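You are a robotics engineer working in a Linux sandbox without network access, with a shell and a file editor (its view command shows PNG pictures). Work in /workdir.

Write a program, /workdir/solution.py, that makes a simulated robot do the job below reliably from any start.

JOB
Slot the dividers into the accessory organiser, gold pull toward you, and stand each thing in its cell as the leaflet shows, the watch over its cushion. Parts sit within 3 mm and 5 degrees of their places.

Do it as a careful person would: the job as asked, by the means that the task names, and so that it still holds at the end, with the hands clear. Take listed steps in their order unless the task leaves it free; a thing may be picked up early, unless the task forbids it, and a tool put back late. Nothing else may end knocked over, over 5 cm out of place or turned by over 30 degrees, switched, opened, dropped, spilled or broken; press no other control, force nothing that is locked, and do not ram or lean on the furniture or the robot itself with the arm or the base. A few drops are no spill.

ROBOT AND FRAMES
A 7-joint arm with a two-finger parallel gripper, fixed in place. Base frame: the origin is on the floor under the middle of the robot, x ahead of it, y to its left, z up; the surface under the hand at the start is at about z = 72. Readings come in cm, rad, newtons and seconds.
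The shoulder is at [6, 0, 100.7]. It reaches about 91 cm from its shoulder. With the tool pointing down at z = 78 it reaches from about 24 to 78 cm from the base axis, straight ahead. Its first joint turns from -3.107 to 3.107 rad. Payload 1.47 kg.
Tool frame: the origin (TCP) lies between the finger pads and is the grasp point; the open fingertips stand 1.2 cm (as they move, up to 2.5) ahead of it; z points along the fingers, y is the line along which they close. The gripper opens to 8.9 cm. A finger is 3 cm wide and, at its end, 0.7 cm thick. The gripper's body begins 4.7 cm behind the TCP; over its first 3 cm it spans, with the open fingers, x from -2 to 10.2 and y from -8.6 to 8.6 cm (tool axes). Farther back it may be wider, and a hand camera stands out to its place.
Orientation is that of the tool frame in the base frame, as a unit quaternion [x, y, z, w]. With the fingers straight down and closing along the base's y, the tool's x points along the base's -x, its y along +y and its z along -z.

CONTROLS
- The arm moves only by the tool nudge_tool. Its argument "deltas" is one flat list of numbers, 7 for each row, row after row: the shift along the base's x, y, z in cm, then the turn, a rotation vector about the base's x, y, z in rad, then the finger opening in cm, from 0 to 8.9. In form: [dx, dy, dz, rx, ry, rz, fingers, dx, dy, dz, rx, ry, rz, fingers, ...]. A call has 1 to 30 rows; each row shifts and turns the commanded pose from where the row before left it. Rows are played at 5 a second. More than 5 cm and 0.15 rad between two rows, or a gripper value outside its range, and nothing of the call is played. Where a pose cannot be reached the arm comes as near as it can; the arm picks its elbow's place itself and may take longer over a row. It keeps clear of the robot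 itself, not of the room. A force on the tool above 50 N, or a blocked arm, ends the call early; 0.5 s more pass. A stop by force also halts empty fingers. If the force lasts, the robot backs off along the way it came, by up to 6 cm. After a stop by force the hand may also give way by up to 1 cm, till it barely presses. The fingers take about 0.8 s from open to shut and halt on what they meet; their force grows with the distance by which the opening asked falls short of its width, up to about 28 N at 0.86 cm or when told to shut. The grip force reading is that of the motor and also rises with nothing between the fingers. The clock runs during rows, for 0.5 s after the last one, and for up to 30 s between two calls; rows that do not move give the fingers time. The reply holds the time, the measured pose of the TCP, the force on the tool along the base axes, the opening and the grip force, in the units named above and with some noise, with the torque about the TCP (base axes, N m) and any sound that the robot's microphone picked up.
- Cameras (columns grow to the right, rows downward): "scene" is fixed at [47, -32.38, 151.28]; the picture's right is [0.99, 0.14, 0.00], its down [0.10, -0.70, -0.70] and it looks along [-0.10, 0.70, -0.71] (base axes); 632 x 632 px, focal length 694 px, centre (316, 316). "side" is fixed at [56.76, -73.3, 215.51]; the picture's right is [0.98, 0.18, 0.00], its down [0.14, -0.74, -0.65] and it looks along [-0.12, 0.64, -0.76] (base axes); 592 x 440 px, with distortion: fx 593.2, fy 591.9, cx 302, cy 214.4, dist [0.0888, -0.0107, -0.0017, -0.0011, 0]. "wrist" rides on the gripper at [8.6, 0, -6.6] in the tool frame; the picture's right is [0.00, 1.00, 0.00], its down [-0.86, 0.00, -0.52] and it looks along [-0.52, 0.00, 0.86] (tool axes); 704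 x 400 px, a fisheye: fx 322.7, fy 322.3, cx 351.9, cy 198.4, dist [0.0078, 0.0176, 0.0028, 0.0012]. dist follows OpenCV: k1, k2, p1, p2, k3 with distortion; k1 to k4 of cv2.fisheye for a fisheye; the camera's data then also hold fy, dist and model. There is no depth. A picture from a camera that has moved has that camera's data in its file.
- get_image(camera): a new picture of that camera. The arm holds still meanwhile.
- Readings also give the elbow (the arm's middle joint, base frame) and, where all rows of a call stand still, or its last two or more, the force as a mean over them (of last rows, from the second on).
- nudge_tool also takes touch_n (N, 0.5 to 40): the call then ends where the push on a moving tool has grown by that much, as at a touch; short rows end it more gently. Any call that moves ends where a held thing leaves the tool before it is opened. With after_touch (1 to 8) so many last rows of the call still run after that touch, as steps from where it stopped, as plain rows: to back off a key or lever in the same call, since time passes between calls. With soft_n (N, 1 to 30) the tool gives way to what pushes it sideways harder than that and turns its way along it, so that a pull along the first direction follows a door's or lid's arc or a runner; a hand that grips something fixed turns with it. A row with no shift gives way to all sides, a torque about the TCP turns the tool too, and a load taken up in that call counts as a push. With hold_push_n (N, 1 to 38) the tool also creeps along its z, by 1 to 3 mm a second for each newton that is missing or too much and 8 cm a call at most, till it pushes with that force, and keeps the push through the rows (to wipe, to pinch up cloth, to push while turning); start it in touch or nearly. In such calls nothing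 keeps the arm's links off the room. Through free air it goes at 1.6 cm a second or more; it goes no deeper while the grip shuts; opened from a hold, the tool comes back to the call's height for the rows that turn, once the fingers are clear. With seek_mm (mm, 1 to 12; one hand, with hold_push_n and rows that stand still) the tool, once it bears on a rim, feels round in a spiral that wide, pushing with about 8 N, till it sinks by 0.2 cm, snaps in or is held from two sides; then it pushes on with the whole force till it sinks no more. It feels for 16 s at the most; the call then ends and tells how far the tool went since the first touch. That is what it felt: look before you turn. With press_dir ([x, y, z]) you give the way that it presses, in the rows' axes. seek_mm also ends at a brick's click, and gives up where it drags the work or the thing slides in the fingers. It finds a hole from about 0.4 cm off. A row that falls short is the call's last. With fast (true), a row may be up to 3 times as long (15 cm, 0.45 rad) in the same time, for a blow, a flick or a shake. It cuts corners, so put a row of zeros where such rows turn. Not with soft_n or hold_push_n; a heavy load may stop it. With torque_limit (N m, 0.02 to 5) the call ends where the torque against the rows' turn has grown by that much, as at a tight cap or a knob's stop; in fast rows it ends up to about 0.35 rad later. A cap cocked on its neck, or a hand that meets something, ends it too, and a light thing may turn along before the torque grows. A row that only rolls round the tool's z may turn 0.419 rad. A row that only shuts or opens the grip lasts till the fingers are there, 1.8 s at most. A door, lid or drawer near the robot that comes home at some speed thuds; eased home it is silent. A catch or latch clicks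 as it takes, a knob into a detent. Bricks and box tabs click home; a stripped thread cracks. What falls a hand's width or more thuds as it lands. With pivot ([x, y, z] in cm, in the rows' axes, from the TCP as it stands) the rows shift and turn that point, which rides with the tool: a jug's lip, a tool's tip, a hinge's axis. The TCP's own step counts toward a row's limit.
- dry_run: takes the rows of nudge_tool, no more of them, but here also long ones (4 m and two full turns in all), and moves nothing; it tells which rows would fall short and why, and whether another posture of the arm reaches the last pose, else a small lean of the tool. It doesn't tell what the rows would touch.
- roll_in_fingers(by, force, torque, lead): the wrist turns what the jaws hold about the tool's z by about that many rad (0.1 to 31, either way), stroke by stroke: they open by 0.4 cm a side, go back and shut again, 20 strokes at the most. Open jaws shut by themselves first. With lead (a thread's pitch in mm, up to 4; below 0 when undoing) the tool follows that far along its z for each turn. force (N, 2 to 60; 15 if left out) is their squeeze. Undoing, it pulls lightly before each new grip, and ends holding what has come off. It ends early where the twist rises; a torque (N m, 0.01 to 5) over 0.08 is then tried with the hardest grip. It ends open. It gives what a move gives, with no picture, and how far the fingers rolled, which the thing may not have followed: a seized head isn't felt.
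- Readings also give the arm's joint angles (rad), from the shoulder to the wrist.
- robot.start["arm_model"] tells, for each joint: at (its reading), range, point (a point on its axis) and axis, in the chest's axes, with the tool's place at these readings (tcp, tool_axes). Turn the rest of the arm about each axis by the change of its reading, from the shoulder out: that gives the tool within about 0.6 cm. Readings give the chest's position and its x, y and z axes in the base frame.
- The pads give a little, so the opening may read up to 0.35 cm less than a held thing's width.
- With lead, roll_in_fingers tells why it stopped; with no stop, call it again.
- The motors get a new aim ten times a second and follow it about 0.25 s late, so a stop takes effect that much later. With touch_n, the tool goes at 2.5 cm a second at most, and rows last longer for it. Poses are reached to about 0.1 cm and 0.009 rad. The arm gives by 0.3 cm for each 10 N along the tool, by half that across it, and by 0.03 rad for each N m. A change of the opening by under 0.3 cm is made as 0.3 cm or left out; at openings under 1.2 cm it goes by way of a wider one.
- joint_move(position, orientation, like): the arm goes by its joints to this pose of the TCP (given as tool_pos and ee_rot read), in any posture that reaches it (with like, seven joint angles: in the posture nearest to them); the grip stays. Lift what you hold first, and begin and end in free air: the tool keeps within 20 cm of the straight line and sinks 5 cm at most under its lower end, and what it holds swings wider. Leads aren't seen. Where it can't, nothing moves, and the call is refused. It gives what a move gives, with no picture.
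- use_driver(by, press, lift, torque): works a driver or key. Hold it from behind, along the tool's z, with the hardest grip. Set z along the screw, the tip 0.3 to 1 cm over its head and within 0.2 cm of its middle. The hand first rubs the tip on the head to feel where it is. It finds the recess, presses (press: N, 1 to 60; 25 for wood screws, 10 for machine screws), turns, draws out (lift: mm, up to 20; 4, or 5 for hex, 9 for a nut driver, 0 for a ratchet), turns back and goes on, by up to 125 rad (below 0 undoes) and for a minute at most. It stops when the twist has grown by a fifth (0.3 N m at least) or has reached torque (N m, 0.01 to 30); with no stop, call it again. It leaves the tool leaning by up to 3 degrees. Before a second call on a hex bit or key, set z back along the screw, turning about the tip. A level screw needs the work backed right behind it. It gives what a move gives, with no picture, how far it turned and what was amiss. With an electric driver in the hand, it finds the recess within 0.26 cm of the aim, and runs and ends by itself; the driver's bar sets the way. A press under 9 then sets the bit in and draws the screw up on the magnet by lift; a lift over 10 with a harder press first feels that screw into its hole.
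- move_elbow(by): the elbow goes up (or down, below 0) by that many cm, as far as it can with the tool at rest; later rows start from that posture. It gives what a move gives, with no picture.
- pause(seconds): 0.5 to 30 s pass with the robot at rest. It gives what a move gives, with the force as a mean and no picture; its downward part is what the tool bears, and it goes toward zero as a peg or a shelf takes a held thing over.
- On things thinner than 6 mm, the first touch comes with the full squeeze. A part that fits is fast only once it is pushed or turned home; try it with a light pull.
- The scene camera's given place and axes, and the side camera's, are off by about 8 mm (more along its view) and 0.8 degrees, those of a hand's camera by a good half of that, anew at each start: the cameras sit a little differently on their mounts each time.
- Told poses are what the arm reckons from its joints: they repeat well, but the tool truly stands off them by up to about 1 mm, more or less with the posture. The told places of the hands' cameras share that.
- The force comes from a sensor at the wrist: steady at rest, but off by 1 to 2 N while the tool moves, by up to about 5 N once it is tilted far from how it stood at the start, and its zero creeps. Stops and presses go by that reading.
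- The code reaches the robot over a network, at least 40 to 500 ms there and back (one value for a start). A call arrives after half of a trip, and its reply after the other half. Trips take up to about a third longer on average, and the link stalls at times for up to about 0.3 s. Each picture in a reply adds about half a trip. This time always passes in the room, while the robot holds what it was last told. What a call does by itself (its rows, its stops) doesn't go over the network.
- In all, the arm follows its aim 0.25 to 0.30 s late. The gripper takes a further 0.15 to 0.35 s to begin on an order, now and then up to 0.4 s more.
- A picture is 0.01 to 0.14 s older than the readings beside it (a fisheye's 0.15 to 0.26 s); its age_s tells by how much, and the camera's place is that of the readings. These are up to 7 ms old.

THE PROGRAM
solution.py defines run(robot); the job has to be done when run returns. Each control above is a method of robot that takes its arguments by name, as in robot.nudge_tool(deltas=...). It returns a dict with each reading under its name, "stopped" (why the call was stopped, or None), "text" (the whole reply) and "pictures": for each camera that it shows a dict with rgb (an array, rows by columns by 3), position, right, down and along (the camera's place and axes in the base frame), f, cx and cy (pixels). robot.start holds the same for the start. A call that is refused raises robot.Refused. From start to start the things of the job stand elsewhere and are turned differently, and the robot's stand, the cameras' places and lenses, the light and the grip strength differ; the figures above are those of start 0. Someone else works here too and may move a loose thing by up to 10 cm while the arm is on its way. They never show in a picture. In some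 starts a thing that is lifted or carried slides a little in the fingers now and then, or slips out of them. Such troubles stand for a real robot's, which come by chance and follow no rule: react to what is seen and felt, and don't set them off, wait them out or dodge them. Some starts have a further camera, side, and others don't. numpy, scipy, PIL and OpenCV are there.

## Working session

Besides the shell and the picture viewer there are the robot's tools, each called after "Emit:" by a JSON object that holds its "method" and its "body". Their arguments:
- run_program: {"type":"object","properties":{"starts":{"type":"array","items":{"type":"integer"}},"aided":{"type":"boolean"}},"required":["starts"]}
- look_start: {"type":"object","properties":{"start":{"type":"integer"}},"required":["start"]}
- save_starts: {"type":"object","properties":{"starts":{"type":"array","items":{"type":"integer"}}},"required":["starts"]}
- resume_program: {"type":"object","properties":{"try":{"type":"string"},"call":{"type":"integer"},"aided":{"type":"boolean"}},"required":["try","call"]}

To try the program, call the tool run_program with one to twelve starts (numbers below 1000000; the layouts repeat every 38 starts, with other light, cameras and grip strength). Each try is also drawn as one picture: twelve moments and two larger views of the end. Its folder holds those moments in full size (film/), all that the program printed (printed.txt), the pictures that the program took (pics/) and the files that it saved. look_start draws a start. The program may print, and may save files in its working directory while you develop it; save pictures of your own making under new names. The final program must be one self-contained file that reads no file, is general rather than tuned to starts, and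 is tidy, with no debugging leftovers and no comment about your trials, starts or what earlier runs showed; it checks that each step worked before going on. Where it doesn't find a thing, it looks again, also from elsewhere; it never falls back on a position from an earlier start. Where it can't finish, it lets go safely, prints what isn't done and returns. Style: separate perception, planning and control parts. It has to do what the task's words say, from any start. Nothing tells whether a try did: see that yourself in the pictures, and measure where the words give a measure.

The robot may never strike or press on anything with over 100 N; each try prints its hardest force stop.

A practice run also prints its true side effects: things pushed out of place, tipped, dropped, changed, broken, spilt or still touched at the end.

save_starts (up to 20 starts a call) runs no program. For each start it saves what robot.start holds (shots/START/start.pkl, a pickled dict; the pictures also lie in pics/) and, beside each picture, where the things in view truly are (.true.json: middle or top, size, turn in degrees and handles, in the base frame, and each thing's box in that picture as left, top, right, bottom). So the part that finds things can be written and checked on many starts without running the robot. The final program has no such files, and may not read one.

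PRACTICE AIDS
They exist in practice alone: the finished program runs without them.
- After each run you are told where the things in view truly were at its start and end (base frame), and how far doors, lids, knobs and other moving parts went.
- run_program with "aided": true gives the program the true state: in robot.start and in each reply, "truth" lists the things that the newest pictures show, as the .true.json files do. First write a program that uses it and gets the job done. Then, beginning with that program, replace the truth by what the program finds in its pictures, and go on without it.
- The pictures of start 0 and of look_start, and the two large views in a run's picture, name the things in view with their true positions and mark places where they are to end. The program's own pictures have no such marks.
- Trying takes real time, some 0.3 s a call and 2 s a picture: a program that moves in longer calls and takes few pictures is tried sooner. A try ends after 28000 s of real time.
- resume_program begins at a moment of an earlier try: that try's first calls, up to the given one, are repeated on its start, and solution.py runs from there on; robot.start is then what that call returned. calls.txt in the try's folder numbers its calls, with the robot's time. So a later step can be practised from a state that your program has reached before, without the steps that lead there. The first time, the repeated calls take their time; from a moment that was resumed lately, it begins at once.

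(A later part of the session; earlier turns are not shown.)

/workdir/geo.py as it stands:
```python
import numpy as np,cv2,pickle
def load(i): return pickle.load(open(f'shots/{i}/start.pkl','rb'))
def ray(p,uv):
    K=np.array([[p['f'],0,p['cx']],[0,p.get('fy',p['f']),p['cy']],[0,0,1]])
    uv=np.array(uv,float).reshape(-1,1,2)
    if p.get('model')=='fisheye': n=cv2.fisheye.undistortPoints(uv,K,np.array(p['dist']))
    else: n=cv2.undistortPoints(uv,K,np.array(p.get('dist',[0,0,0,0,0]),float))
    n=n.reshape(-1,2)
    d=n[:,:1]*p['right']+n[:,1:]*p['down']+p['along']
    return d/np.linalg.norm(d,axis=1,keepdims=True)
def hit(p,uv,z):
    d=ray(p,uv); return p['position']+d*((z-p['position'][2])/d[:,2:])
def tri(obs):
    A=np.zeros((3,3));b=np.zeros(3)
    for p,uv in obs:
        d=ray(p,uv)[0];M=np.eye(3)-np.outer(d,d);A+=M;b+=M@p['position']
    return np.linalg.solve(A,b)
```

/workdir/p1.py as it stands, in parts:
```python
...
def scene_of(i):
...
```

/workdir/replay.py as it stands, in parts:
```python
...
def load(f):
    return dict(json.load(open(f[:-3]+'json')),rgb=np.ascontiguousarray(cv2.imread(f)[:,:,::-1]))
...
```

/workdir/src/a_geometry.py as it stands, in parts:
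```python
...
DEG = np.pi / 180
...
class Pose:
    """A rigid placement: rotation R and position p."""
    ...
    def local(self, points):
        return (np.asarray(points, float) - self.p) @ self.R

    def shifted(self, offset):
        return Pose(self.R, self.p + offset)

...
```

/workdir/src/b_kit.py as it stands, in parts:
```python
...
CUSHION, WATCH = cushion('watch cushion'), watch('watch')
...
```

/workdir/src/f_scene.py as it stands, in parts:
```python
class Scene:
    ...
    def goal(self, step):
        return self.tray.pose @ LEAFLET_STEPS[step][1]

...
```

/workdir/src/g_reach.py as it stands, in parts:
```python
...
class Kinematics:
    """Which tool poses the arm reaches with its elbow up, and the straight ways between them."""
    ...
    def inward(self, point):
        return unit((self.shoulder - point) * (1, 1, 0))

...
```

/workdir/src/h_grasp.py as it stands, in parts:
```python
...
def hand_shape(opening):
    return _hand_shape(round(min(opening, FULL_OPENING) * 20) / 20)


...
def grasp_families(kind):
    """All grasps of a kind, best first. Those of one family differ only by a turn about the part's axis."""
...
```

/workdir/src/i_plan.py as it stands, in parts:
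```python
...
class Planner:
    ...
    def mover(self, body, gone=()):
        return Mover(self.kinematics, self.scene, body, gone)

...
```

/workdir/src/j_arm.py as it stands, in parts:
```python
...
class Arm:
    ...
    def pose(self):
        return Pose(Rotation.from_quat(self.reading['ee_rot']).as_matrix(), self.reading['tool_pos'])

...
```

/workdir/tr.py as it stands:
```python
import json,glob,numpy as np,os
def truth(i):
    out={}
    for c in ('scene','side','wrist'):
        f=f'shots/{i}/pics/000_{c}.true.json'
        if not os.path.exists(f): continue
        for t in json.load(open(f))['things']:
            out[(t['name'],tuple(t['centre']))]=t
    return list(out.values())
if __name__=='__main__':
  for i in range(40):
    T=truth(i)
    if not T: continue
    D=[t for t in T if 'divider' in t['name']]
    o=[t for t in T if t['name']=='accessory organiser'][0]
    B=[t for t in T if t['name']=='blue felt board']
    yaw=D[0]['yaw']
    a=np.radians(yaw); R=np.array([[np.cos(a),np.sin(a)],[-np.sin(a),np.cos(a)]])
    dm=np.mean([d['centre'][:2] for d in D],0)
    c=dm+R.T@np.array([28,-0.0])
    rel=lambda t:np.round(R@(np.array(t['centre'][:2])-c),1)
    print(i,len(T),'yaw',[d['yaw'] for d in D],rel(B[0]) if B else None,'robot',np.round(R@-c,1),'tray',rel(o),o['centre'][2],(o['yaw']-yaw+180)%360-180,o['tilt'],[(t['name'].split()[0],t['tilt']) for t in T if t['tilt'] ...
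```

Emit:
{"method": "run_program", "body": {"starts": [122,125,128,129,132,133,137,143,146,148,150,153]}}

```text
start 122: the program ran to its end; ended at 1045 s after 538 calls; force stops 0; side effects: none; picture: runs/026_start122/film.png
truly, at the start (base frame, cm): accessory organiser middle [44.5, 16.9, 75.0], turned 18.0 degrees; long divider middle [35.5, 42.9, 74.4], turned -90.0 degrees; short divider middle [42.0, 42.9, 74.4], turned -90.0 degrees; long divider middle [48.5, 42.9, 74.4], turned -90.0 degrees; short divider middle [55.0, 43.0, 74.4], turned -90.0 degrees; coiled tan belt middle [58.8, -24.9, 74.9], turned -60.0 degrees; amber scent bottle middle [43.9, -13.3, 76.5], turned -58.0 degrees; coiled navy belt middle [37.4, -3.3, 74.9], turned -161.0 degrees; red nail varnish middle [68.2, -12.3, 73.5], turned 94.0 degrees; watch cushion middle [45.2, -31.4, 75.4], turned -84.0 degrees; white nail varnish middle [43.4, -19.9, 76.5], turned -111.0 degrees; purple ring case middle [58.8, -0.4, 75.2], turned 33.0 degrees; green balm pot middle [31.4, -23.7, 75.2], turned -178.0 degrees; teal ring case middle [50.7, -21.7, 75.2], turned 25.0 degrees; gold bangle watch middle [30.1, -15.4, 73.8], turned -153.0 degrees; blue felt board middle [45.5, 14.9, 73.0], turned -90.0 degrees
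truly, at the end (base frame, cm): accessory organiser middle [41.0, 15.1, 75.0], turned -90.0 degrees; long divider middle [44.7, 15.2, 75.7], turned 90.0 degrees; short divider middle [41.6, 18.7, 75.7], turned -180.0 degrees; long divider middle [38.5, 15.2, 75.7], turned 90.0 degrees; short divider middle [41.6, 11.7, 75.7], turned -180.0 degrees; coiled tan belt middle [47.9, 22.2, 76.2], turned -90.0 degrees; amber scent bottle middle [47.7, 15.2, 77.8], turned 90.0 degrees; coiled navy belt middle [47.8, 8.2, 76.2], turned -90.0 degrees; red nail varnish middle [41.7, 22.1, 77.8], turned -161.0 degrees; watch cushion middle [41.7, 15.3, 77.2], turned -38.0 degrees; white nail varnish middle [41.6, 8.2, 77.8], turned -81.0 degrees; purple ring case middle [35.3, 22.3, 76.5], turned 1.0 degrees; green balm pot middle [35.6, 15.2, 76.5], turned -88.0 degrees; teal ring case middle [35.5, 8.2, 76.5], turned 0.0 degrees; gold bangle watch middle [41.6, 15.2, 78.3], turned -88.0 degrees; blue felt board middle [45.5, 14.9, 73.0], turned -90.0 degrees
Everything is in its place.

start 125: the program ran to its end; ended at 1324 s after 695 calls; force stops 0; side effects: none; picture: runs/026_start125/film.png
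truly, at the start (base frame, cm): accessory organiser middle [50.6, -2.7, 75.0], turned -19.0 degrees; long divider middle [36.8, 27.9, 74.4], turned -91.0 degrees; short divider middle [43.3, 27.8, 74.4], turned -91.0 degrees; long divider middle [49.8, 27.7, 74.4], turned -91.0 degrees; short divider middle [56.3, 27.6, 74.4], turned -91.0 degrees; coiled tan belt middle [46.6, -45.9, 74.5], turned 103.0 degrees; amber scent bottle middle [68.3, -33.3, 73.9], turned -107.0 degrees; coiled navy belt middle [30.0, -22.7, 74.9], turned 63.0 degrees; red nail varnish middle [32.9, -31.5, 76.5], turned 162.0 degrees; watch cushion middle [29.7, -38.8, 75.9], turned -19.0 degrees; white nail varnish middle [51.2, -23.2, 76.5], turned -58.0 degrees; purple ring case middle [58.4, -22.2, 75.2], turned -2.0 degrees; green balm pot middle [27.7, -14.0, 74.8], turned 52.0 degrees; teal ring case middle [43.9, -38.5, 75.2], turned -13.0 degrees; gold bangle watch middle [40.2, -22.7, 73.8], turned -7.0 degrees; blue felt board middle [46.3, -0.3, 73.0], turned -91.0 degrees
truly, at the end (base frame, cm): accessory organiser middle [46.6, 0.1, 75.0], turned -91.0 degrees; long divider middle [50.3, 0.1, 75.7], turned 89.0 degrees; short divider middle [47.2, -3.4, 75.7], turned 179.0 degrees; long divider middle [44.1, 0.1, 75.7], turned 89.0 degrees; short divider middle [47.3, 3.6, 75.7], turned 179.0 degrees; coiled tan belt middle [53.5, 7.0, 76.2], turned -91.0 degrees; amber scent bottle middle [53.5, 0.1, 77.8], turned -91.0 degrees; coiled navy belt middle [53.4, -7.0, 76.2], turned -90.0 degrees; red nail varnish middle [47.4, 7.0, 77.8], turned -153.0 degrees; watch cushion middle [47.2, 0.0, 77.2], turned 41.0 degrees; white nail varnish middle [47.3, -7.0, 77.8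], turned -28.0 degrees; purple ring case middle [41.2, 7.2, 76.5], turned -1.0 degrees; green balm pot middle [40.9, 0.2, 76.5], turned -99.0 degrees; teal ring case middle [41.0, -6.8, 76.5], turned -91.0 degrees; gold bangle watch middle [46.9, 0.0, 78.3], turned -90.0 degrees; blue felt board middle [46.3, -0.3, 73.0], turned -91.0 degrees
tan belt: the grip is wrong
Everything is in its place.

start 128: the program ran to its end; ended at 1280 s after 672 calls; force stops 0; side effects: none; picture: runs/026_start128/film.png
truly, at the start (base frame, cm): accessory organiser middle [32.4, 39.5, 75.0], turned -45.0 degrees; long divider middle [5.3, 52.0, 74.4], turned -45.0 degrees; short divider middle [9.9, 56.6, 74.4], turned -45.0 degrees; long divider middle [14.5, 61.2, 74.4], turned -45.0 degrees; short divider middle [19.1, 65.8, 74.4], turned -45.0 degrees; coiled tan belt middle [54.6, 4.4, 74.9], turned -114.0 degrees; amber scent bottle middle [41.1, 22.6, 76.5], turned 16.0 degrees; coiled navy belt middle [35.8, 14.7, 74.9], turned -127.0 degrees; red nail varnish middle [43.3, 10.1, 76.5], turned -125.0 degrees; watch cushion middle [48.3, -2.7, 75.5], turned -103.0 degrees; white nail varnish middle [69.5, 6.1, 73.5], turned -107.0 degrees; purple ring case middle [57.2, 41.2, 74.3], turned -127.0 degrees; green balm pot middle [47.9, 33.5, 75.2], turned 54.0 degrees; teal ring case middle [66.1, 32.4, 74.3], turned 143.0 degrees; gold bangle watch middle [63.5, 17.9, 73.8], turned 57.0 degrees
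truly, at the end (base frame, cm): accessory organiser middle [32.4, 39.5, 75.0], turned -45.0 degrees; long divider middle [35.1, 42.1, 75.7], turned 135.0 degrees; short divider middle [35.3, 37.5, 75.7], turned -135.0 degrees; long divider middle [30.7, 37.8, 75.7], turned 135.0 degrees; short divider middle [30.4, 42.4, 75.7], turned -135.0 degrees; coiled tan belt middle [32.3, 49.3, 76.2], turned -45.0 degrees; amber scent bottle middle [37.2, 44.4, 77.8], turned -45.0 degrees; coiled navy belt middle [42.2, 39.5, 76.2], turned -45.0 degrees; red nail varnish middle [28.0, 45.0, 77.8], turned -92.0 degrees; watch cushion middle [32.8, 40.0, 77.2], turned -57.0 degrees; white nail varnish middle [38.0, 35.0, 77.8], turned -21.0 degrees; purple ring case middle [23.4, 40.5, 76.5], turned -44.0 degrees; green balm pot middle [28.5, 35.6, 76.5], turned 128.0 degrees; teal ring case middle [33.4, 30.7, 76.5], turned 45.0 degrees; gold bangle watch middle [32.7, 39.7, 78.3], turned -45.0 degrees
watch cushion: the organiser has moved
Not in place: purple ring case

start 129: the program ran to its end; ended at 1215 s after 589 calls; force stops 0; side effects: none; picture: runs/026_start129/film.png
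truly, at the start (base frame, cm): accessory organiser middle [24.4, 56.9, 75.0], turned 119.0 degrees; long divider middle [-1.7, 66.0, 74.4], turned -45.0 degrees; short divider middle [2.9, 70.6, 74.4], turned -45.0 degrees; long divider middle [7.5, 75.2, 74.4], turned -45.0 degrees; short divider middle [12.1, 79.8, 74.4], turned -45.0 degrees; coiled tan belt middle [62.0, 42.2, 74.5], turned -54.0 degrees; amber scent bottle middle [59.4, 33.0, 76.5], turned -139.0 degrees; coiled navy belt middle [34.2, 36.5, 74.9], turned -86.0 degrees; red nail varnish middle [51.2, 30.6, 76.5], turned 96.0 degrees; watch cushion middle [47.9, 16.5, 75.9], turned 154.0 degrees; white nail varnish middle [38.0, 44.7, 76.5], turned -116.0 degrees; purple ring case middle [39.4, 27.6, 75.2], turned 62.0 degrees; green balm pot middle [55.1, 22.5, 75.2], turned -134.0 degrees; teal ring case middle [47.7, 36.5, 75.2], turned -69.0 degrees; gold bangle watch middle [34.7, 21.4, 73.8], turned 57.0 degrees
truly, at the end (base frame, cm): accessory organiser middle [23.9, 55.2, 75.0], turned -45.0 degrees; long divider middle [22.2, 53.5, 75.7], turned 135.0 degrees; short divider middle [26.8, 53.3, 75.7], turned -135.0 degrees; long divider middle [26.5, 57.9, 75.7], turned 135.0 degrees; short divider middle [21.9, 58.2, 75.7], turned -135.0 degrees; coiled tan belt middle [23.9, 65.1, 76.2], turned -45.0 degrees; amber scent bottle middle [28.8, 60.1, 77.8], turned -44.0 degrees; coiled navy belt middle [33.7, 55.1, 76.2], turned -43.0 degrees; red nail varnish middle [19.5, 60.6, 77.8], turned 111.0 degrees; watch cushion middle [24.3, 55.9, 77.2], turned 154.0 degrees; white nail varnish middle [29.4, 50.8, 77.8], turned -130.0 degrees; purple ring case middle [15.1, 56.3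, 76.5], turned 45.0 degrees; green balm pot middle [20.1, 51.2, 76.5], turned -77.0 degrees; teal ring case middle [24.9, 46.5, 76.5], turned -135.0 degrees; gold bangle watch middle [24.2, 55.5, 78.3], turned -43.0 degrees
Everything is in its place.

start 132: the program ran to its end; ended at 1839 s after 821 calls; force stops 0; side effects: none; picture: runs/026_start132/film.png
truly, at the start (base frame, cm): accessory organiser middle [44.1, 8.5, 75.0], turned -95.0 degrees; long divider middle [35.5, 33.0, 74.4], turned -90.0 degrees; short divider middle [42.0, 33.0, 74.4], turned -90.0 degrees; long divider middle [48.5, 33.0, 74.4], turned -90.0 degrees; short divider middle [55.0, 33.0, 74.4], turned -90.0 degrees; coiled tan belt middle [48.9, -32.6, 74.9], turned 23.0 degrees; amber scent bottle middle [40.3, -44.3, 73.9], turned -79.0 degrees; coiled navy belt middle [30.0, -15.5, 74.9], turned -123.0 degrees; red nail varnish middle [27.0, -33.3, 75.6], turned -54.0 degrees; watch cushion middle [28.9, -44.8, 75.0], turned 59.0 degrees; white nail varnish middle [43.9, -8.3, 76.5], turned 25.0 degrees; purple ring case middle [44.0, -25.0, 75.2], turned -55.0 degrees; green balm pot middle [57.3, -35.6, 75.2], turned 28.0 degrees; teal ring case middle [64.5, -16.5, 74.3], turned 1.0 degrees; gold bangle watch middle [57.2, -10.9, 73.8], turned -97.0 degrees; blue felt board middle [45.5, 5.0, 73.0], turned -90.0 degrees
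truly, at the end (base frame, cm): accessory organiser middle [45.9, 8.1, 75.0], turned -90.0 degrees; long divider middle [43.4, 8.1, 75.7], turned -90.0 degrees; short divider middle [46.6, 4.7, 75.7], turned 180.0 degrees; long divider middle [49.7, 8.1, 75.7], turned -90.0 degrees; short divider middle [46.6, 11.6, 75.7], turned 180.0 degrees; coiled tan belt middle [52.8, 15.1, 76.2], turned -90.0 degrees; amber scent bottle middle [52.8, 8.1, 77.8], turned 0.0 degrees; coiled navy belt middle [52.6, 1.1, 76.2], turned -89.0 degrees; red nail varnish middle [46.6, 15.0, 77.8], turned 6.0 degrees; watch cushion middle [46.6, 8.1, 77.2], turned 104.0 degrees; white nail varnish middle [46.4, 1.3, 77.8], turned 40.0 degrees; purple ring case middle [40.4, 15.1, 76.5], turned -1.0 degrees; green balm pot middle [40.4, 8.2, 76.5], turned -67.0 degrees; teal ring case middle [40.4, 1.2, 76.5], turned 180.0 degrees; gold bangle watch middle [46.4, 8.0, 78.3], turned -91.0 degrees; blue felt board middle [45.5, 5.0, 73.0], turned -90.0 degrees
tan belt: the grip is wrong
balm pot: something is in the way at its place
Not in place: purple ring case

start 133: the program did not end by itself; ended at 53 s after 28 calls; force stops 0; side effects: none; picture: runs/026_start133/film.png
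truly, at the start (base frame, cm): accessory organiser middle [44.6, 48.3, 75.0], turned -132.0 degrees; long divider middle [10.9, 60.0, 74.4], turned -45.0 degrees; short divider middle [15.4, 64.7, 74.4], turned -45.0 degrees; long divider middle [20.0, 69.3, 74.4], turned -45.0 degrees; short divider middle [24.6, 73.9, 74.4], turned -45.0 degrees; coiled tan belt middle [65.6, 22.4, 74.9], turned 25.0 degrees; amber scent bottle middle [75.1, 43.2, 75.6], turned -144.0 degrees; coiled navy belt middle [42.5, 25.7, 74.9], turned -45.0 degrees; red nail varnish middle [71.7, 27.0, 76.5], turned -82.0 degrees; watch cushion middle [54.2, 11.1, 75.9], turned 0.0 degrees; white nail varnish middle [74.8, 13.0, 73.5], turned -141.0 degrees; purple ring case middle [69.9, 4.6, 74.3], turned -142.0 degrees; green balm pot middle [63.2, 41.1, 75.2], turned -55.0 degrees; teal ring case middle [81.1, 39.3, 74.3], turned -158.0 degrees; gold bangle watch middle [49.6, 18.6, 73.8], turned 77.0 degrees; blue felt board middle [37.8, 47.4, 73.0], turned -45.0 degrees
truly, at the end (base frame, cm): accessory organiser middle [44.6, 48.3, 75.0], turned -132.0 degrees; long divider middle [10.9, 60.0, 74.4], turned -45.0 degrees; short divider middle [15.4, 64.7, 74.4], turned -45.0 degrees; long divider middle [20.0, 69.3, 74.4], turned -45.0 degrees; short divider middle [24.6, 73.9, 74.4], turned -45.0 degrees; coiled tan belt middle [65.6, 22.4, 74.9], turned 25.0 degrees; amber scent bottle middle [75.1, 43.2, 75.6], turned -144.0 degrees; coiled navy belt middle [42.5, 25.7, 74.9], turned -45.0 degrees; red nail varnish middle [71.7, 27.0, 76.5], turned -82.0 degrees; watch cushion middle [54.2, 11.1, 75.9], turned 0.0 degrees; white nail varnish middle [74.8, 13.0, 73.5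], turned -141.0 degrees; purple ring case middle [69.9, 4.6, 74.3], turned -142.0 degrees; green balm pot middle [63.2, 41.1, 75.2], turned -55.0 degrees; teal ring case middle [81.1, 39.3, 74.3], turned -158.0 degrees; gold bangle watch middle [49.6, 18.6, 73.8], turned 77.0 degrees; blue felt board middle [37.8, 47.4, 73.0], turned -45.0 degrees

start 137: the program ran to its end; ended at 1224 s after 564 calls; force stops 0; side effects: none; picture: runs/026_start137/film.png
truly, at the start (base frame, cm): accessory organiser middle [39.7, 41.8, 75.0], turned 60.0 degrees; long divider middle [15.9, 55.5, 74.4], turned -45.0 degrees; short divider middle [20.5, 60.1, 74.4], turned -45.0 degrees; long divider middle [25.1, 64.7, 74.4], turned -45.0 degrees; short divider middle [29.7, 69.3, 74.4], turned -45.0 degrees; coiled tan belt middle [76.3, 15.1, 74.9], turned 41.0 degrees; amber scent bottle middle [62.3, 14.1, 76.5], turned 148.0 degrees; coiled navy belt middle [73.3, 4.0, 74.0], turned -78.0 degrees; red nail varnish middle [72.7, 21.1, 76.5], turned 110.0 degrees; watch cushion middle [58.2, 5.2, 75.9], turned 19.0 degrees; white nail varnish middle [53.7, 13.4, 76.5], turned 168.0 degrees; purple ring case middle [53.0, 24.4, 75.2], turned 89.0 degrees; green balm pot middle [58.5, 36.7, 75.2], turned 144.0 degrees; teal ring case middle [82.4, 29.7, 74.3], turned 49.0 degrees; gold bangle watch middle [82.9, 37.7, 72.9], turned 74.0 degrees; blue felt board middle [42.8, 42.8, 73.0], turned -45.0 degrees
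truly, at the end (base frame, cm): accessory organiser middle [41.5, 44.4, 75.0], turned -45.0 degrees; long divider middle [44.2, 47.0, 75.7], turned -45.0 degrees; short divider middle [44.5, 42.3, 75.7], turned -135.0 degrees; long divider middle [39.8, 42.7, 75.7], turned -45.0 degrees; short divider middle [39.5, 47.3, 75.7], turned 45.0 degrees; coiled tan belt middle [41.4, 54.1, 76.2], turned -44.0 degrees; amber scent bottle middle [46.4, 49.3, 77.8], turned -135.0 degrees; coiled navy belt middle [51.3, 44.3, 76.2], turned -45.0 degrees; red nail varnish middle [36.9, 49.8, 77.8], turned 140.0 degrees; watch cushion middle [42.0, 44.8, 77.2], turned 64.0 degrees; white nail varnish middle [46.9, 40.0, 77.8], turned -161.0 degrees; purple ring case middle [32.7, 45.4, 76.5], turned 135.0 degrees; green balm pot middle [37.6, 40.6, 76.5], turned 159.0 degrees; teal ring case middle [42.5, 35.6, 76.5], turned -135.0 degrees; gold bangle watch middle [82.9, 37.7, 72.9], turned 74.0 degrees; blue felt board middle [42.8, 42.8, 73.0], turned -45.0 degrees
watch: there is no way to move it
watch: there is no way to move it
watch: there is no way to move it
watch: there is no way to move it
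watch: there is no way to move it
watch: there is no way to move it
Not in place: watch

start 143: the program ran to its end; ended at 1704 s after 962 calls; force stops 0; side effects: none; picture: runs/026_start143/film.png
truly, at the start (base frame, cm): accessory organiser middle [42.1, -0.7, 75.0], turned -69.0 degrees; long divider middle [35.5, 28.0, 74.4], turned -90.0 degrees; short divider middle [42.0, 28.0, 74.4], turned -90.0 degrees; long divider middle [48.5, 28.0, 74.4], turned -90.0 degrees; short divider middle [55.0, 28.0, 74.4], turned -90.0 degrees; coiled tan belt middle [47.2, -40.0, 74.9], turned -30.0 degrees; amber scent bottle middle [66.3, -19.2, 75.2], turned -69.0 degrees; coiled navy belt middle [32.9, -50.6, 74.0], turned -62.0 degrees; red nail varnish middle [50.1, -22.7, 76.5], turned -113.0 degrees; watch cushion middle [56.6, -31.3, 75.9], turned -67.0 degrees; white nail varnish middle [35.5, -38.4, 76.5], turned -14.0 degrees; purple ring case middle [45.8, -31.2, 75.2], turned 167.0 degrees; green balm pot middle [56.1, -39.7, 75.2], turned -108.0 degrees; teal ring case middle [68.9, -32.2, 74.3], turned 75.0 degrees; gold bangle watch middle [27.6, -29.5, 73.5], turned 78.0 degrees; blue felt board middle [45.5, 0.0, 73.0], turned -90.0 degrees
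truly, at the end (base frame, cm): accessory organiser middle [45.9, -0.5, 75.0], turned -91.0 degrees; long divider middle [49.6, -0.6, 75.7], turned 89.0 degrees; short divider middle [46.6, -4.1, 75.7], turned 180.0 degrees; long divider middle [43.4, -0.5, 75.7], turned 90.0 degrees; short divider middle [46.6, 3.0, 75.7], turned 179.0 degrees; coiled tan belt middle [52.7, 6.4, 76.2], turned -90.0 degrees; amber scent bottle middle [52.8, -0.7, 77.8], turned 89.0 degrees; coiled navy belt middle [52.6, -7.5, 76.2], turned -89.0 degrees; red nail varnish middle [46.6, 6.6, 77.8], turned -84.0 degrees; watch cushion middle [46.6, -0.6, 77.2], turned -37.0 degrees; white nail varnish middle [46.4, -7.6, 77.8], turned 45.0 degrees; purple ring case middle [40.2, 6.4, 76.5], turned 0.0 degrees; green balm pot middle [40.1, -0.5, 76.5], turned -63.0 degrees; teal ring case middle [40.2, -7.5, 76.5], turned -90.0 degrees; gold bangle watch middle [46.2, -0.4, 78.3], turned -91.0 degrees; blue felt board middle [45.5, 0.0, 73.0], turned -90.0 degrees
short divider: it does not go into its slots
tan belt: the grip is wrong
scent bottle: the fingers met something
scent bottle: the fingers met something
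teal ring case: it slipped out of the fingers
Everything is in its place.

start 146: the program did not end by itself; ended at 46 s after 28 calls; force stops 0; side effects: none; picture: runs/026_start146/film.png
truly, at the start (base frame, cm): accessory organiser middle [30.1, 47.6, 75.0], turned 57.0 degrees; long divider middle [5.7, 57.8, 74.4], turned -45.0 degrees; short divider middle [10.3, 62.4, 74.4], turned -45.0 degrees; long divider middle [14.9, 67.0, 74.4], turned -45.0 degrees; short divider middle [19.5, 71.6, 74.4], turned -45.0 degrees; coiled tan belt middle [62.7, 36.1, 74.9], turned 35.0 degrees; amber scent bottle middle [50.3, 19.8, 76.5], turned -95.0 degrees; coiled navy belt middle [63.1, 23.8, 74.9], turned -65.0 degrees; red nail varnish middle [62.4, 4.8, 73.5], turned 17.0 degrees; watch cushion middle [50.7, 3.4, 75.9], turned 70.0 degrees; white nail varnish middle [43.3, 30.3, 76.5], turned -115.0 degrees; purple ring case middle [56.3, 46.9, 74.8], turned -61.0 degrees; green balm pot middle [66.2, 13.7, 74.7], turned 30.0 degrees; teal ring case middle [38.7, 21.6, 75.2], turned 9.0 degrees; gold bangle watch middle [45.0, 15.4, 73.8], turned -45.0 degrees
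truly, at the end (base frame, cm): accessory organiser middle [30.1, 47.6, 75.0], turned 57.0 degrees; long divider middle [5.7, 57.8, 74.4], turned -45.0 degrees; short divider middle [10.3, 62.4, 74.4], turned -45.0 degrees; long divider middle [14.9, 67.0, 74.4], turned -45.0 degrees; short divider middle [19.5, 71.6, 74.4], turned -45.0 degrees; coiled tan belt middle [62.7, 36.1, 74.9], turned 35.0 degrees; amber scent bottle middle [50.3, 19.8, 76.5], turned -95.0 degrees; coiled navy belt middle [63.1, 23.8, 74.9], turned -65.0 degrees; red nail varnish middle [62.4, 4.8, 73.5], turned 17.0 degrees; watch cushion middle [50.7, 3.4, 75.9], turned 70.0 degrees; white nail varnish middle [43.3, 30.3, 76.5], turned -115.0 degrees; purple ring case middle [56.3, 46.9, 74.8], turned -61.0 degrees; green balm pot middle [66.2, 13.7, 74.7], turned 30.0 degrees; teal ring case middle [38.7, 21.6, 75.2], turned 9.0 degrees; gold bangle watch middle [45.0, 15.4, 73.8], turned -45.0 degrees; blue felt board middle [32.5, 45.0, 73.0], turned -45.0 degrees

start 148: the program ran to its end; ended at 1289 s after 668 calls; force stops 0; side effects: none; picture: runs/026_start148/film.png
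truly, at the start (base frame, cm): accessory organiser middle [32.6, 47.6, 75.0], turned 65.0 degrees; long divider middle [1.7, 55.5, 74.4], turned -45.0 degrees; short divider middle [6.3, 60.1, 74.4], turned -45.0 degrees; long divider middle [10.9, 64.7, 74.4], turned -45.0 degrees; short divider middle [15.5, 69.3, 74.4], turned -45.0 degrees; coiled tan belt middle [66.6, 41.7, 74.0], turned -28.0 degrees; amber scent bottle middle [51.0, 25.3, 76.5], turned 165.0 degrees; coiled navy belt middle [30.0, 19.7, 74.9], turned 115.0 degrees; red nail varnish middle [59.6, 18.8, 76.5], turned 110.0 degrees; watch cushion middle [66.6, 24.8, 75.9], turned -68.0 degrees; white nail varnish middle [61.5, 4.4, 73.5], turned 54.0 degrees; purple ring case middle [51.4, 35.9, 75.2], turned 45.0 degrees; green balm pot middle [43.0, 27.0, 75.2], turned -148.0 degrees; teal ring case middle [42.5, 2.1, 74.7], turned 152.0 degrees; gold bangle watch middle [37.5, 12.8, 73.8], turned -128.0 degrees; blue felt board middle [28.6, 42.8, 73.0], turned -45.0 degrees
truly, at the end (base frame, cm): accessory organiser middle [28.8, 43.0, 75.0], turned -45.0 degrees; long divider middle [27.0, 41.3, 75.7], turned -46.0 degrees; short divider middle [31.6, 41.0, 75.7], turned -136.0 degrees; long divider middle [31.4, 45.6, 75.7], turned -45.0 degrees; short divider middle [26.8, 46.0, 75.7], turned -136.0 degrees; coiled tan belt middle [28.8, 52.8, 76.2], turned -45.0 degrees; amber scent bottle middle [33.6, 47.7, 77.8], turned -46.0 degrees; coiled navy belt middle [38.5, 42.9, 76.2], turned -44.0 degrees; red nail varnish middle [24.4, 48.4, 77.8], turned 110.0 degrees; watch cushion middle [29.4, 43.5, 77.2], turned -39.0 degrees; white nail varnish middle [34.2, 38.6, 77.8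], turned 148.0 degrees; purple ring case middle [19.9, 44.1, 76.5], turned 45.0 degrees; green balm pot middle [24.8, 39.2, 76.5], turned 108.0 degrees; teal ring case middle [29.8, 34.2, 76.5], turned -46.0 degrees; gold bangle watch middle [29.1, 43.3, 78.3], turned -45.0 degrees; blue felt board middle [28.6, 42.8, 73.0], turned -45.0 degrees
short divider: it slipped out of the fingers
tan belt: it slipped out of the fingers
Everything is in its place.

start 150: the program ran to its end; ended at 1212 s after 617 calls; force stops 0; side effects: none; picture: runs/026_start150/film.png
truly, at the start (base frame, cm): accessory organiser middle [25.3, 53.6, 75.0], turned -45.0 degrees; long divider middle [-1.8, 66.1, 74.4], turned -45.0 degrees; short divider middle [2.8, 70.7, 74.4], turned -45.0 degrees; long divider middle [7.4, 75.3, 74.4], turned -45.0 degrees; short divider middle [12.0, 79.9, 74.4], turned -45.0 degrees; coiled tan belt middle [51.4, 19.0, 74.9], turned 50.0 degrees; amber scent bottle middle [37.5, 34.5, 76.5], turned -91.0 degrees; coiled navy belt middle [22.7, 30.7, 74.6], turned 10.0 degrees; red nail varnish middle [29.0, 36.7, 76.5], turned 171.0 degrees; watch cushion middle [58.5, 33.1, 75.9], turned -131.0 degrees; white nail varnish middle [56.7, 53.1, 75.6], turned 36.0 degrees; purple ring case middle [56.4, 12.7, 74.3], turned 36.0 degrees; green balm pot middle [41.6, 14.4, 75.2], turned -17.0 degrees; teal ring case middle [40.1, 48.0, 75.2], turned 135.0 degrees; gold bangle watch middle [35.4, 21.4, 73.8], turned 126.0 degrees
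truly, at the end (base frame, cm): accessory organiser middle [25.3, 53.7, 75.0], turned -45.0 degrees; long divider middle [28.0, 56.3, 75.7], turned 135.0 degrees; short divider middle [23.3, 56.6, 75.7], turned -135.0 degrees; long divider middle [23.6, 52.0, 75.7], turned 135.0 degrees; short divider middle [28.2, 51.7, 75.7], turned -135.0 degrees; coiled tan belt middle [25.3, 63.4, 76.2], turned -47.0 degrees; amber scent bottle middle [30.1, 58.7, 77.8], turned 135.0 degrees; coiled navy belt middle [35.0, 53.7, 76.2], turned -45.0 degrees; red nail varnish middle [20.7, 59.1, 77.8], turned 127.0 degrees; watch cushion middle [25.7, 54.2, 77.2], turned -116.0 degrees; white nail varnish middle [30.7, 49.3, 77.8], turned 36.0 degrees; purple ring case middle [16.4, 54.7, 76.5], turned 45.0 degrees; green balm pot middle [21.4, 49.7, 76.5], turned 13.0 degrees; teal ring case middle [26.4, 44.9, 76.5], turned -45.0 degrees; gold bangle watch middle [25.7, 54.1, 78.3], turned -46.0 degrees
tan belt: it slipped out of the fingers
purple ring case: it slipped out of the fingers
Everything is in its place.

start 153: the simulator could not run this start; take another
```

```bash
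cd /workdir; for s in 133 146; do echo == $s; ls -la runs/026_start$s; cat runs/026_start$s/printed.txt | tail -20; tail -3 runs/026_start$s/calls.txt; ls runs/026_start$s/pics | wc -l; done; ls runs/026_start153 2>&1; ls -la --time-style=full-iso runs/026_start*/printed.txt | awk '{print $7,$9}'; free -m; df -h /workdir | tail -1; cat p1.py; ls shots | tr '\n' ' '
```

```text
== 133
total 1368
drwxr-xr-x  4 agent agent    4096 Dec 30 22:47 .
drwxr-xr-x 77 agent agent    4096 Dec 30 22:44 ..
-rw-r--r--  1 agent agent     563 Jan  1  1970 calls.txt
drwxr-xr-x  2 agent agent    4096 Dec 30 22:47 film
-rw-r--r--  1 agent agent 1260471 Jan  1  1970 film.png
drwxr-xr-x  2 agent agent    4096 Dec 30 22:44 pics
-rw-r--r--  1 agent agent       0 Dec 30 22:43 printed.txt
-rw-r--r--  1 agent agent  114814 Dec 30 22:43 solution.py
26 49.4 s get_image
27 51.9 s nudge_tool
28 52.3 s get_image
30
== 146
total 1244
drwxr-xr-x  4 agent agent    4096 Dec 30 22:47 .
drwxr-xr-x 77 agent agent    4096 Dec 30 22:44 ..
-rw-r--r--  1 agent agent     563 Jan  1  1970 calls.txt
drwxr-xr-x  2 agent agent    4096 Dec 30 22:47 film
-rw-r--r--  1 agent agent 1133662 Jan  1  1970 film.png
drwxr-xr-x  2 agent agent    4096 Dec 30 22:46 pics
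-rw-r--r--  1 agent agent       0 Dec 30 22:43 printed.txt
-rw-r--r--  1 agent agent  114814 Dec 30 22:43 solution.py
26 43.4 s get_image
27 45.5 s nudge_tool
28 45.6 s get_image
30
pics
printed.txt
solution.py
23:14:52.545126733 runs/026_start122/printed.txt
23:21:33.197143632 runs/026_start125/printed.txt
23:20:39.113141350 runs/026_start128/printed.txt
23:19:39.721138845 runs/026_start129/printed.txt
23:29:18.737163267 runs/026_start132/printed.txt
22:43:48.914598746 runs/026_start133/printed.txt
23:19:56.653139560 runs/026_start137/printed.txt
23:29:53.109164717 runs/026_start143/printed.txt
22:43:47.233048057 runs/026_start146/printed.txt
23:18:44.465391920 runs/026_start148/printed.txt
23:17:25.569133187 runs/026_start150/printed.txt
22:43:31.019655727 runs/026_start153/printed.txt
               total        used        free      shared  buff/cache   available
Mem:            3984         358        3644          13         212        3626
Swap:              0           0           0
/dev/vda        252G  5.8G   76G   8% /
from dev import *
from geo import load
from tr import truth
def scene_of(i):
    T=truth(i);S=Scene();S.board=Body(BOARD,true_board(T).shifted(0));S.board.pose=S.board.pose@Pose(p=(0,0.2,0))
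    known=None
    for r in RUNS:
        if r.endswith(f'start{i}'): known=prepared(r)
    lf=[t for t in T if t['name']=='leaflet']
    S.leaflet=Body(LEAFLET_STAND,S.board.pose@Pose(p=(0,21,-0.9)))
    if known:
        B=known[3];S.leaflet=find_leaflet(known[1],known[2],known[4])
    else:
        B=[]
        for t in T:
            if not kind_of(t): continue
            b=true_body(t)
            if t['tilt']>2 and b.kind is not TRAY:
                l=S.board.pose.local(b.middle)[:2];k=np.argmax(abs(l)-BOARD_HALF)
                b.pose=b.pose.turned(t['tilt']*DEG*np.cross(Z,S.board.pose.R[:,k]*np.sign(l[k])),b.middle)
            B.append(b)
        xs=[S.board.pose.local(b.middle) for b in B if b.kind.symmetry!=2];xs=[q[0] for q in xs if q[1]>17]
        if xs and min(xs)<25: S.leaflet.pose=S.leaflet.pose@Pose(p=(min(xs)-25,0,0))
    S.tray=[b for b in B if b.kind is TRAY][0]
    B=sorted(B,key=lambda b:np.linalg.norm(b.middle[:2]))
    for k,(kind,_) in enumerate(LEAFLET_STEPS):
        c=[b for b in B if b.kind is kind and b not in S.parts];S.parts[k]=c[0] if c else None
    S.holders=[Body(HOLDERS,p.pose) for p in S.parts[:4]]
    return S
if __name__=='__main__':
  for i in eval(sys.argv[1]):
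    S=scene_of(i);K=Kinematics(load(i));P=Planner(K,S);t0=time.time();out=f'{i}:'
    r=P.turning()
    if r is None: out+=' NO TURN';S.tray.pose=S.board.pose
    else: out+=f' turn lift {r[2]} n {len(r[3])} c {r[1].cost+r[1].grasp.cost:.1f}';S.tray.pose=(r[3][-1]@r[1].grasp.tool.inv()).shifted(-r[2]*Z);out+=f' {S.board.pose.local(S.tray.pose.p)[:2].round()}'
    for k in range(14):
        if S.parts[k] is None: out+=' missing';continue
        out+=' |'
        for n in range(4):
            m=P.transfer(k)
            if m is None: out+=f' NONE {S.parts[k].kind.name} {S.board.pose.local(S.parts[k].middle).round()}';S.parts[k].pose=S.goal(k);break
            out+=('' if m.final else ' S' if m.body is S.parts[k] else ' CLEAR')+f' {m.cost:.1f}'
            if len(sys.argv)>2: print(m.body.kind.name,[ (round(c.leeway,2),round(c.opening,2),round(np.arccos(-c.tool.R[2,2]*0.99999)/DEG),round(c.cost,2)) for c in (m.take,m.put)],m.put.grasp.tool.p,round(fingertip_lead(m.put.grasp.width),2),len(P.close_views(m.body)))
            m.body.pose=m.put.tool@m.take.grasp.tool.inv()
            if m.final: break
    print(out,round(time.time()-t0),flush=True)
0 1 10 11 12 13 14 15 16 17 18 19 2 20 21 22 23 24 25 26 27 28 29 3 30 31 32 33 34 35 36 37 38 39 4 5 6 7 8 9 
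```

View /workdir/runs/026_start137/film.png

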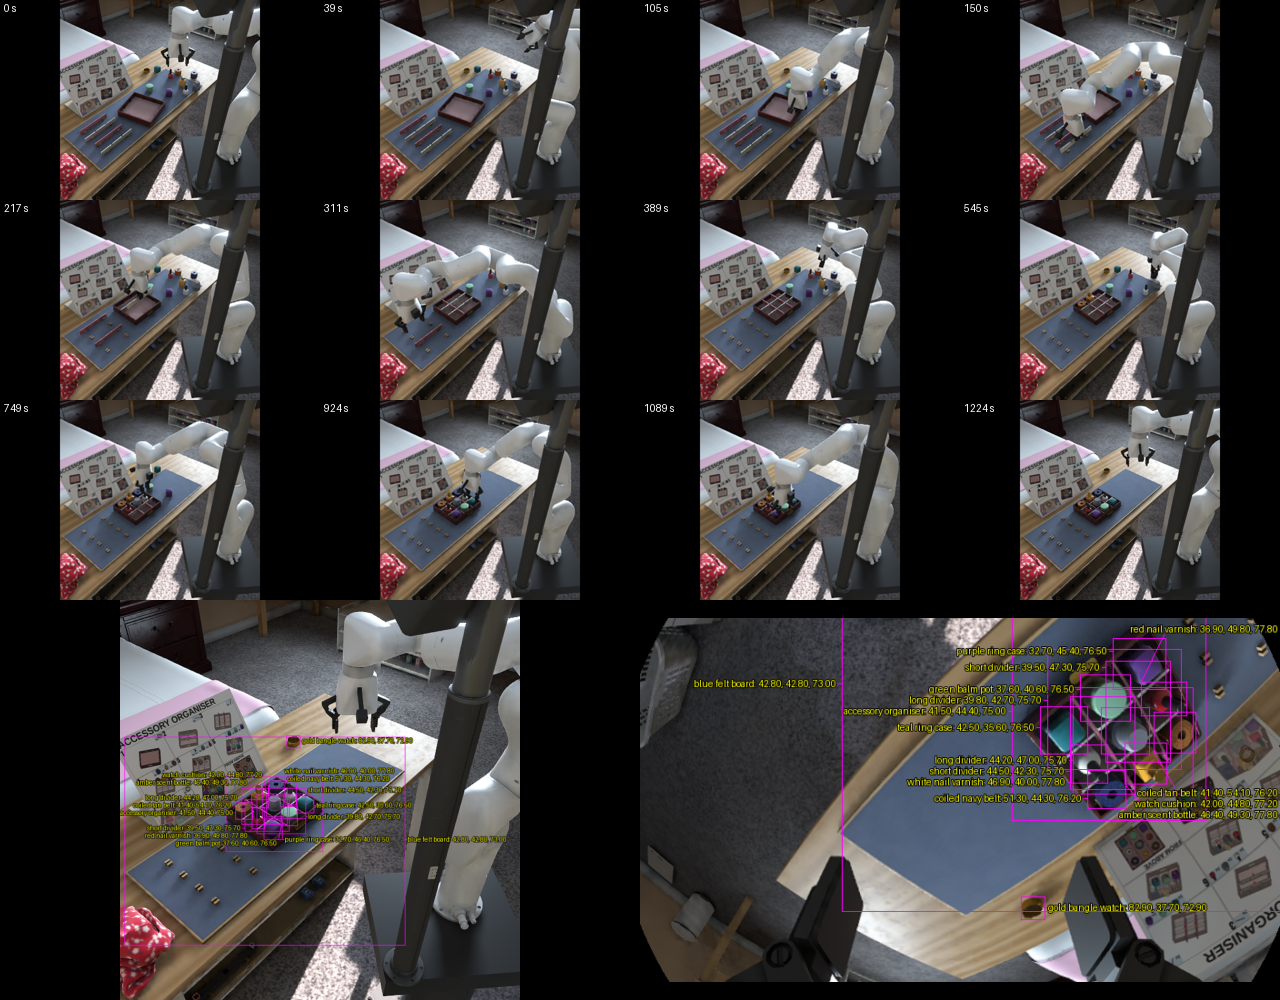

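```bash
cd /workdir; cat > tmp/w.py <<'E'
import sys;sys.path.insert(0,'/workdir')
from p1 import *
S=scene_of(23);K=Kinematics(load(23));P=Planner(K,S)
S.tray.pose=S.board.pose@Pose(p=(-2,1,0))
for k in range(13): S.parts[k].pose=S.goal(k)
w=S.parts[13];p0=w.pose;print(K.shoulder,K.low,K.high,np.linalg.norm((w.middle-K.shoulder)[:2]),S.board.pose.local(w.middle))
for dr in (-2,0,1,2,3,4):
  for dz in (-0.2,-0.1,0,0.2):
    w.pose=p0.shifted(dz*Z-dr*K.inward(p0.p));m=P.mover(w);c=[x for x in map(m.source.contact,m.source.reached) if x]
    print(dr,dz,len(m.source.reached),len(c),sorted({(round(np.arccos(-x.tool.R[2,2])/DEG),round(x.grasp.tool.p[2],2)) for x in c}))
print(sorted({(round(np.arccos(-f[0].tool.R[2,2]*.99999)/DEG),round(f[0].tool.p[2],2),round(hand_shape(4.9).corners.dot(f[0].tool.R[2]).min()+f[0].tool.p[2],2)) for f in grasp_families(WATCH) if f[0].width>3 and f[0].tool.R[2,2]<0}))
E
python3 tmp/w.py | sed 's/np.float64//g'; ls runs/026_start137/pics | tail -24 | grep png | tr '\n' ' '
```

```text
[  6.    0.  100.7] [-2.85 -1.82 -2.85  0.55 -1.4   0.05 -2.85] [2.85 1.86 2.85 2.96 1.4  2.91 2.85] 85.45768816755749 [31.74 24.71  0.  ]
-2 -0.2 124 3 [(36, (3.23)), (48, (3.27))]
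-2 -0.1 126 4 [(36, (3.23)), (48, (3.05)), (48, (3.27))]
-2 0 128 6 [(36, (3.0)), (36, (3.23)), (48, (3.05)), (48, (3.27))]
-2 0.2 132 11 [(36, (2.98)), (36, (3.0)), (36, (3.23)), (48, (2.82)), (48, (3.05)), (48, (3.27))]
0 -0.2 28 1 [(48, (3.27))]
0 -0.1 28 2 [(48, (3.05)), (48, (3.27))]
0 0 32 2 [(48, (3.05)), (48, (3.27))]
0 0.2 36 4 [(36, (2.98)), (48, (2.82)), (48, (3.05)), (48, (3.27))]
1 -0.2 12 1 [(48, (3.27))]
1 -0.1 12 2 [(48, (3.05)), (48, (3.27))]
1 0 12 2 [(48, (3.05)), (48, (3.27))]
1 0.2 14 3 [(48, (2.82)), (48, (3.05)), (48, (3.27))]
2 -0.2 0 0 []
2 -0.1 1 0 []
2 0 2 0 []
2 0.2 4 0 []
3 -0.2 0 0 []
3 -0.1 0 0 []
3 0 0 0 []
3 0.2 0 0 []
4 -0.2 0 0 []
4 -0.1 0 0 []
4 0 0 0 []
4 0.2 0 0 []
[(0, (1.0), (-1.3)), (0, (1.23), (-1.08)), (0, (1.45), (-0.85)), (0, (1.68), (-0.63)), (0, (1.9), (-0.4)), (0, (2.13), (-0.18)), (0, (2.35), (0.05)), (0, (2.58), (0.27)), (0, (2.8), (0.5)), (0, (3.03), (0.72)), (0, (3.25), (0.95)), (12, (0.98), (-1.59)), (12, (1.2), (-1.37)), (12, (1.43), (-1.14)), (12, (1.65), (-0.92)), (12, (1.88), (-0.69)), (12, (2.1), (-0.47)), (12, (2.33), (-0.24)), (12, (2.55), (-0.02)), (12, (2.78), (0.21)), (12, (3.0), (0.43)), (12, (3.23), (0.66)), (24, (0.89), (-1.82)), (24, (1.12), (-1.6)), (24, (1.34), (-1.37)), (24, (1.57), (-1.15)), (24, (1.79), (-0.92)), (24, (2.02), (-0.7)), (24, (2.24), (-0.47)), (24, (2.47), (-0.25)), (24, (2.69), (-0.02)), (24, (2.92), (0.2)), (24, (3.14), (0.43)), (36, (0.75), (-1.99)), (36, (0.98), (-1.77)), (36, (1.2), (-1.54)), (36, (1.4), (-1.34)), (36, (1.43), (-1.32)), (36, (1.63), (-1.12)), (36, (1.65), (-1.09)), (36, (1.85), (-0.89)), (36, (1.88), (-0.87)), (36, (2.08), (-0.67)), (36, (2.1), (-0.64)), (36, (2.3), (-0.44)), (36, (2.33), (-0.42)), (36, (2.53), (-0.22)), (36, (2.55), (-0.19)), (36, (2.75), (0.01)),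 (36, (2.78), (0.03)), (36, (2.98), (0.23)), (36, (3.0), (0.26)), (36, (3.23), (0.48)), (48, (0.57), (-3.86)), (48, (0.57), (-2.08)), (48, (0.8), (-3.64)), (48, (0.8), (-1.86)), (48, (1.02), (-3.41)), (48, (1.02), (-1.63)), (48, (1.11), (-3.33)), (48, (1.11), (-1.55)), (48, (1.25), (-3.19)), (48, (1.25), (-1.41)), (48, (1.33), (-3.1)), (48, (1.33), (-1.32)), (48, (1.47), (-2.96)), (48, (1.47), (-1.18)), (48, (1.56), (-2.88)), (48, (1.56), (-1.1)), (48, (1.7), (-2.74)), (48, (1.7), (-0.96)), (48, (1.78), (-2.65)), (48, (1.78), (-0.87)), (48, (1.92), (-2.51)), (48, (1.92), (-0.73)), (48, (2.01), (-2.43)), (48, (2.01), (-0.65)), (48, (2.15), (-2.29)), (48, (2.15), (-0.51)), (48, (2.23), (-2.2)), (48, (2.23), (-0.42)), (48, (2.37), (-2.06)), (48, (2.37), (-0.28)), (48, (2.46), (-1.98)), (48, (2.46), (-0.2)), (48, (2.6), (-1.84)), (48, (2.6), (-0.06)), (48, (2.68), (-1.75)), (48, (2.68), (0.03)), (48, (2.82), (-1.61)), (48, (2.82), (0.17)), (48, (3.05), (-1.39)), (48, (3.05), (0.39)), (48, (3.27), (-1.16)), (48, (3.27), (0.62)), (60, (0.35), (-6.13)), (60, (0.35), (-2.1)), (60, (0.58), (-5.91)), (60, (0.58), (-1.87)), (60, (0.75), (-5.73)), (60, (0.75), (-1.7)), (60, (0.8), (-5.68)), (60, (0.8), (-1.65)), (60, (0.98), (-5.51)), (60, (0.98), (-1.47)), (60, (1.03), (-5.46)), (60, (1.03), (-1.42)), (60, (1.2), (-5.28)), (60, (1.2), (-1.25)), (60, (1.25), (-5.23)), (60, (1.25), (-1.2)), (60, (1.43), (-5.06)), (60, (1.43), (-1.02)), (60, (1.48), (-5.01)), (60, (1.48), (-0.97)), (60, (1.65), (-4.83)), (60, (1.65), (-0.8)), (60, (1.7), (-4.78)), (60, (1.7), (-0.75)), (60, (1.88), (-4.61)), (60, (1.88), (-0.57)), (60, (1.93), (-4.56)), (60, (1.93), (-0.52)), (60, (2.1), (-4.38)), (60, (2.1), (-0.35)), (60, (2.15), (-4.33)), (60, (2.15), (-0.3)), (60, (2.33), (-4.16)), (60, (2.33), (-0.12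)), (60, (2.38), (-4.11)), (60, (2.38), (-0.07)), (60, (2.6), (-3.88)), (60, (2.6), (0.15)), (60, (2.83), (-3.66)), (60, (2.83), (0.38)), (60, (3.05), (-3.43)), (60, (3.05), (0.6)), (72, (0.1), (-8.15)), (72, (0.1), (-2.04)), (72, (0.33), (-7.92)), (72, (0.33), (-1.81)), (72, (0.55), (-7.7)), (72, (0.55), (-1.59)), (72, (0.78), (-7.47)), (72, (0.78), (-1.36)), (72, (1.0), (-7.25)), (72, (1.0), (-1.14)), (72, (1.23), (-7.02)), (72, (1.23), (-0.91)), (72, (1.45), (-6.8)), (72, (1.45), (-0.69)), (72, (1.68), (-6.57)), (72, (1.68), (-0.46)), (72, (1.9), (-6.35)), (72, (1.9), (-0.24)), (72, (2.13), (-6.12)), (72, (2.13), (-0.01)), (72, (2.35), (-5.9)), (72, (2.35), (0.21)), (72, (2.58), (-5.67)), (72, (2.58), (0.44)), (72, (2.8), (-5.45)), (72, (2.8), (0.66)), (84, (-0.16), (-9.82)), (84, (-0.16), (-5.16)), (84, (0.06), (-9.59)), (84, (0.06), (-4.94)), (84, (0.29), (-9.37)), (84, (0.29), (-4.71)), (84, (0.51), (-9.14)), (84, (0.51), (-4.49)), (84, (0.74), (-8.92)), (84, (0.74), (-4.26)), (84, (0.96), (-8.69)), (84, (0.96), (-4.04)), (84, (1.19), (-8.47)), (84, (1.19), (-3.81)), (84, (1.41), (-8.24)), (84, (1.41), (-3.59)), (84, (1.64), (-8.02)), (84, (1.64), (-3.36)), (84, (1.86), (-7.79)), (84, (1.86), (-3.14)), (84, (2.09), (-7.57)), (84, (2.09), (-2.91)), (84, (2.31), (-7.34)), (84, (2.31), (-2.69)), (84, (2.54), (-7.12)), (84, (2.54), (-2.46))]
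593_wrist.png 595_wrist.png 598_wrist.png 600_wrist.png 602_wrist.png 604_wrist.png 606_wrist.png 608_wrist.png 610_wrist.png 614_wrist.png 616_wrist.png 618_wrist.png 
```

Emit:
{"method": "save_starts", "body": {"starts": [137]}}

```text
shots/137: start.pkl, pics/000_scene.true.json, pics/000_wrist.true.json, pics/000_side.true.json
```

```bash
cd /workdir; for f in $(ls runs/026_start137/pics/*wrist.json | sort -V | tail -22); do python3 -c "
import json,sys;j=json.load(open('$f'));print('$f'[-14:-11],j['position'],j['along'])"; done; cat geo.py | head -12
```

```text
571 [44.65, 60.51, 98.08] [-0.366, -0.3685, -0.8545]
573 [57.4, 47.71, 98.1] [-0.3596, -0.3686, -0.8573]
575 [42.57, 45.55, 100.08] [-0.2335, -0.2343, -0.9438]
577 [34.08, 47.2, 92.4] [-0.3205, -0.4004, -0.8585]
579 [45.84, 37.88, 92.37] [-0.3216, -0.4065, -0.8551]
583 [44.62, 60.49, 98.06] [-0.3604, -0.3696, -0.8565]
585 [57.38, 47.82, 98.04] [-0.3601, -0.3697, -0.8566]
587 [42.64, 45.47, 100.07] [-0.2371, -0.2305, -0.9438]
589 [34.06, 47.47, 92.54] [-0.3193, -0.4057, -0.8564]
591 [45.77, 38.06, 92.57] [-0.3197, -0.4053, -0.8564]
593 [23.52, 30.15, 91.26] [0.5768, 0.2409, -0.7805]
595 [29.48, 24.7, 91.14] [0.4863, 0.2066, -0.8491]
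598 [44.81, 60.45, 98.04] [-0.366, -0.3691, -0.8543]
600 [57.51, 47.78, 98.11] [-0.3635, -0.3679, -0.8559]
602 [42.58, 45.53, 100.08] [-0.2334, -0.2337, -0.9439]
604 [33.18, 47.67, 92.78] [-0.3153, -0.412, -0.8549]
606 [45.13, 38.55, 92.8] [-0.3151, -0.4117, -0.8552]
608 [37.44, 23.44, 91.37] [-0.2247, 0.5773, -0.7849]
610 [44.96, 26.22, 91.33] [-0.2253, 0.5772, -0.7848]
614 [44.88, 60.48, 97.99] [-0.3648, -0.3652, -0.8564]
616 [57.52, 47.75, 98.05] [-0.3647, -0.3652, -0.8565]
618 [42.68, 45.55, 100.05] [-0.2349, -0.231, -0.9442]
import numpy as np,cv2,pickle
def load(i): return pickle.load(open(f'shots/{i}/start.pkl','rb'))
def ray(p,uv):
    K=np.array([[p['f'],0,p['cx']],[0,p.get('fy',p['f']),p['cy']],[0,0,1]])
    uv=np.array(uv,float).reshape(-1,1,2)
    if p.get('model')=='fisheye': n=cv2.fisheye.undistortPoints(uv,K,np.array(p['dist']))
    else: n=cv2.undistortPoints(uv,K,np.array(p.get('dist',[0,0,0,0,0]),float))
    n=n.reshape(-1,2)
    d=n[:,:1]*p['right']+n[:,1:]*p['down']+p['along']
    return d/np.linalg.norm(d,axis=1,keepdims=True)
def hit(p,uv,z):
    d=ray(p,uv); return p['position']+d*((z-p['position'][2])/d[:,2:])
```

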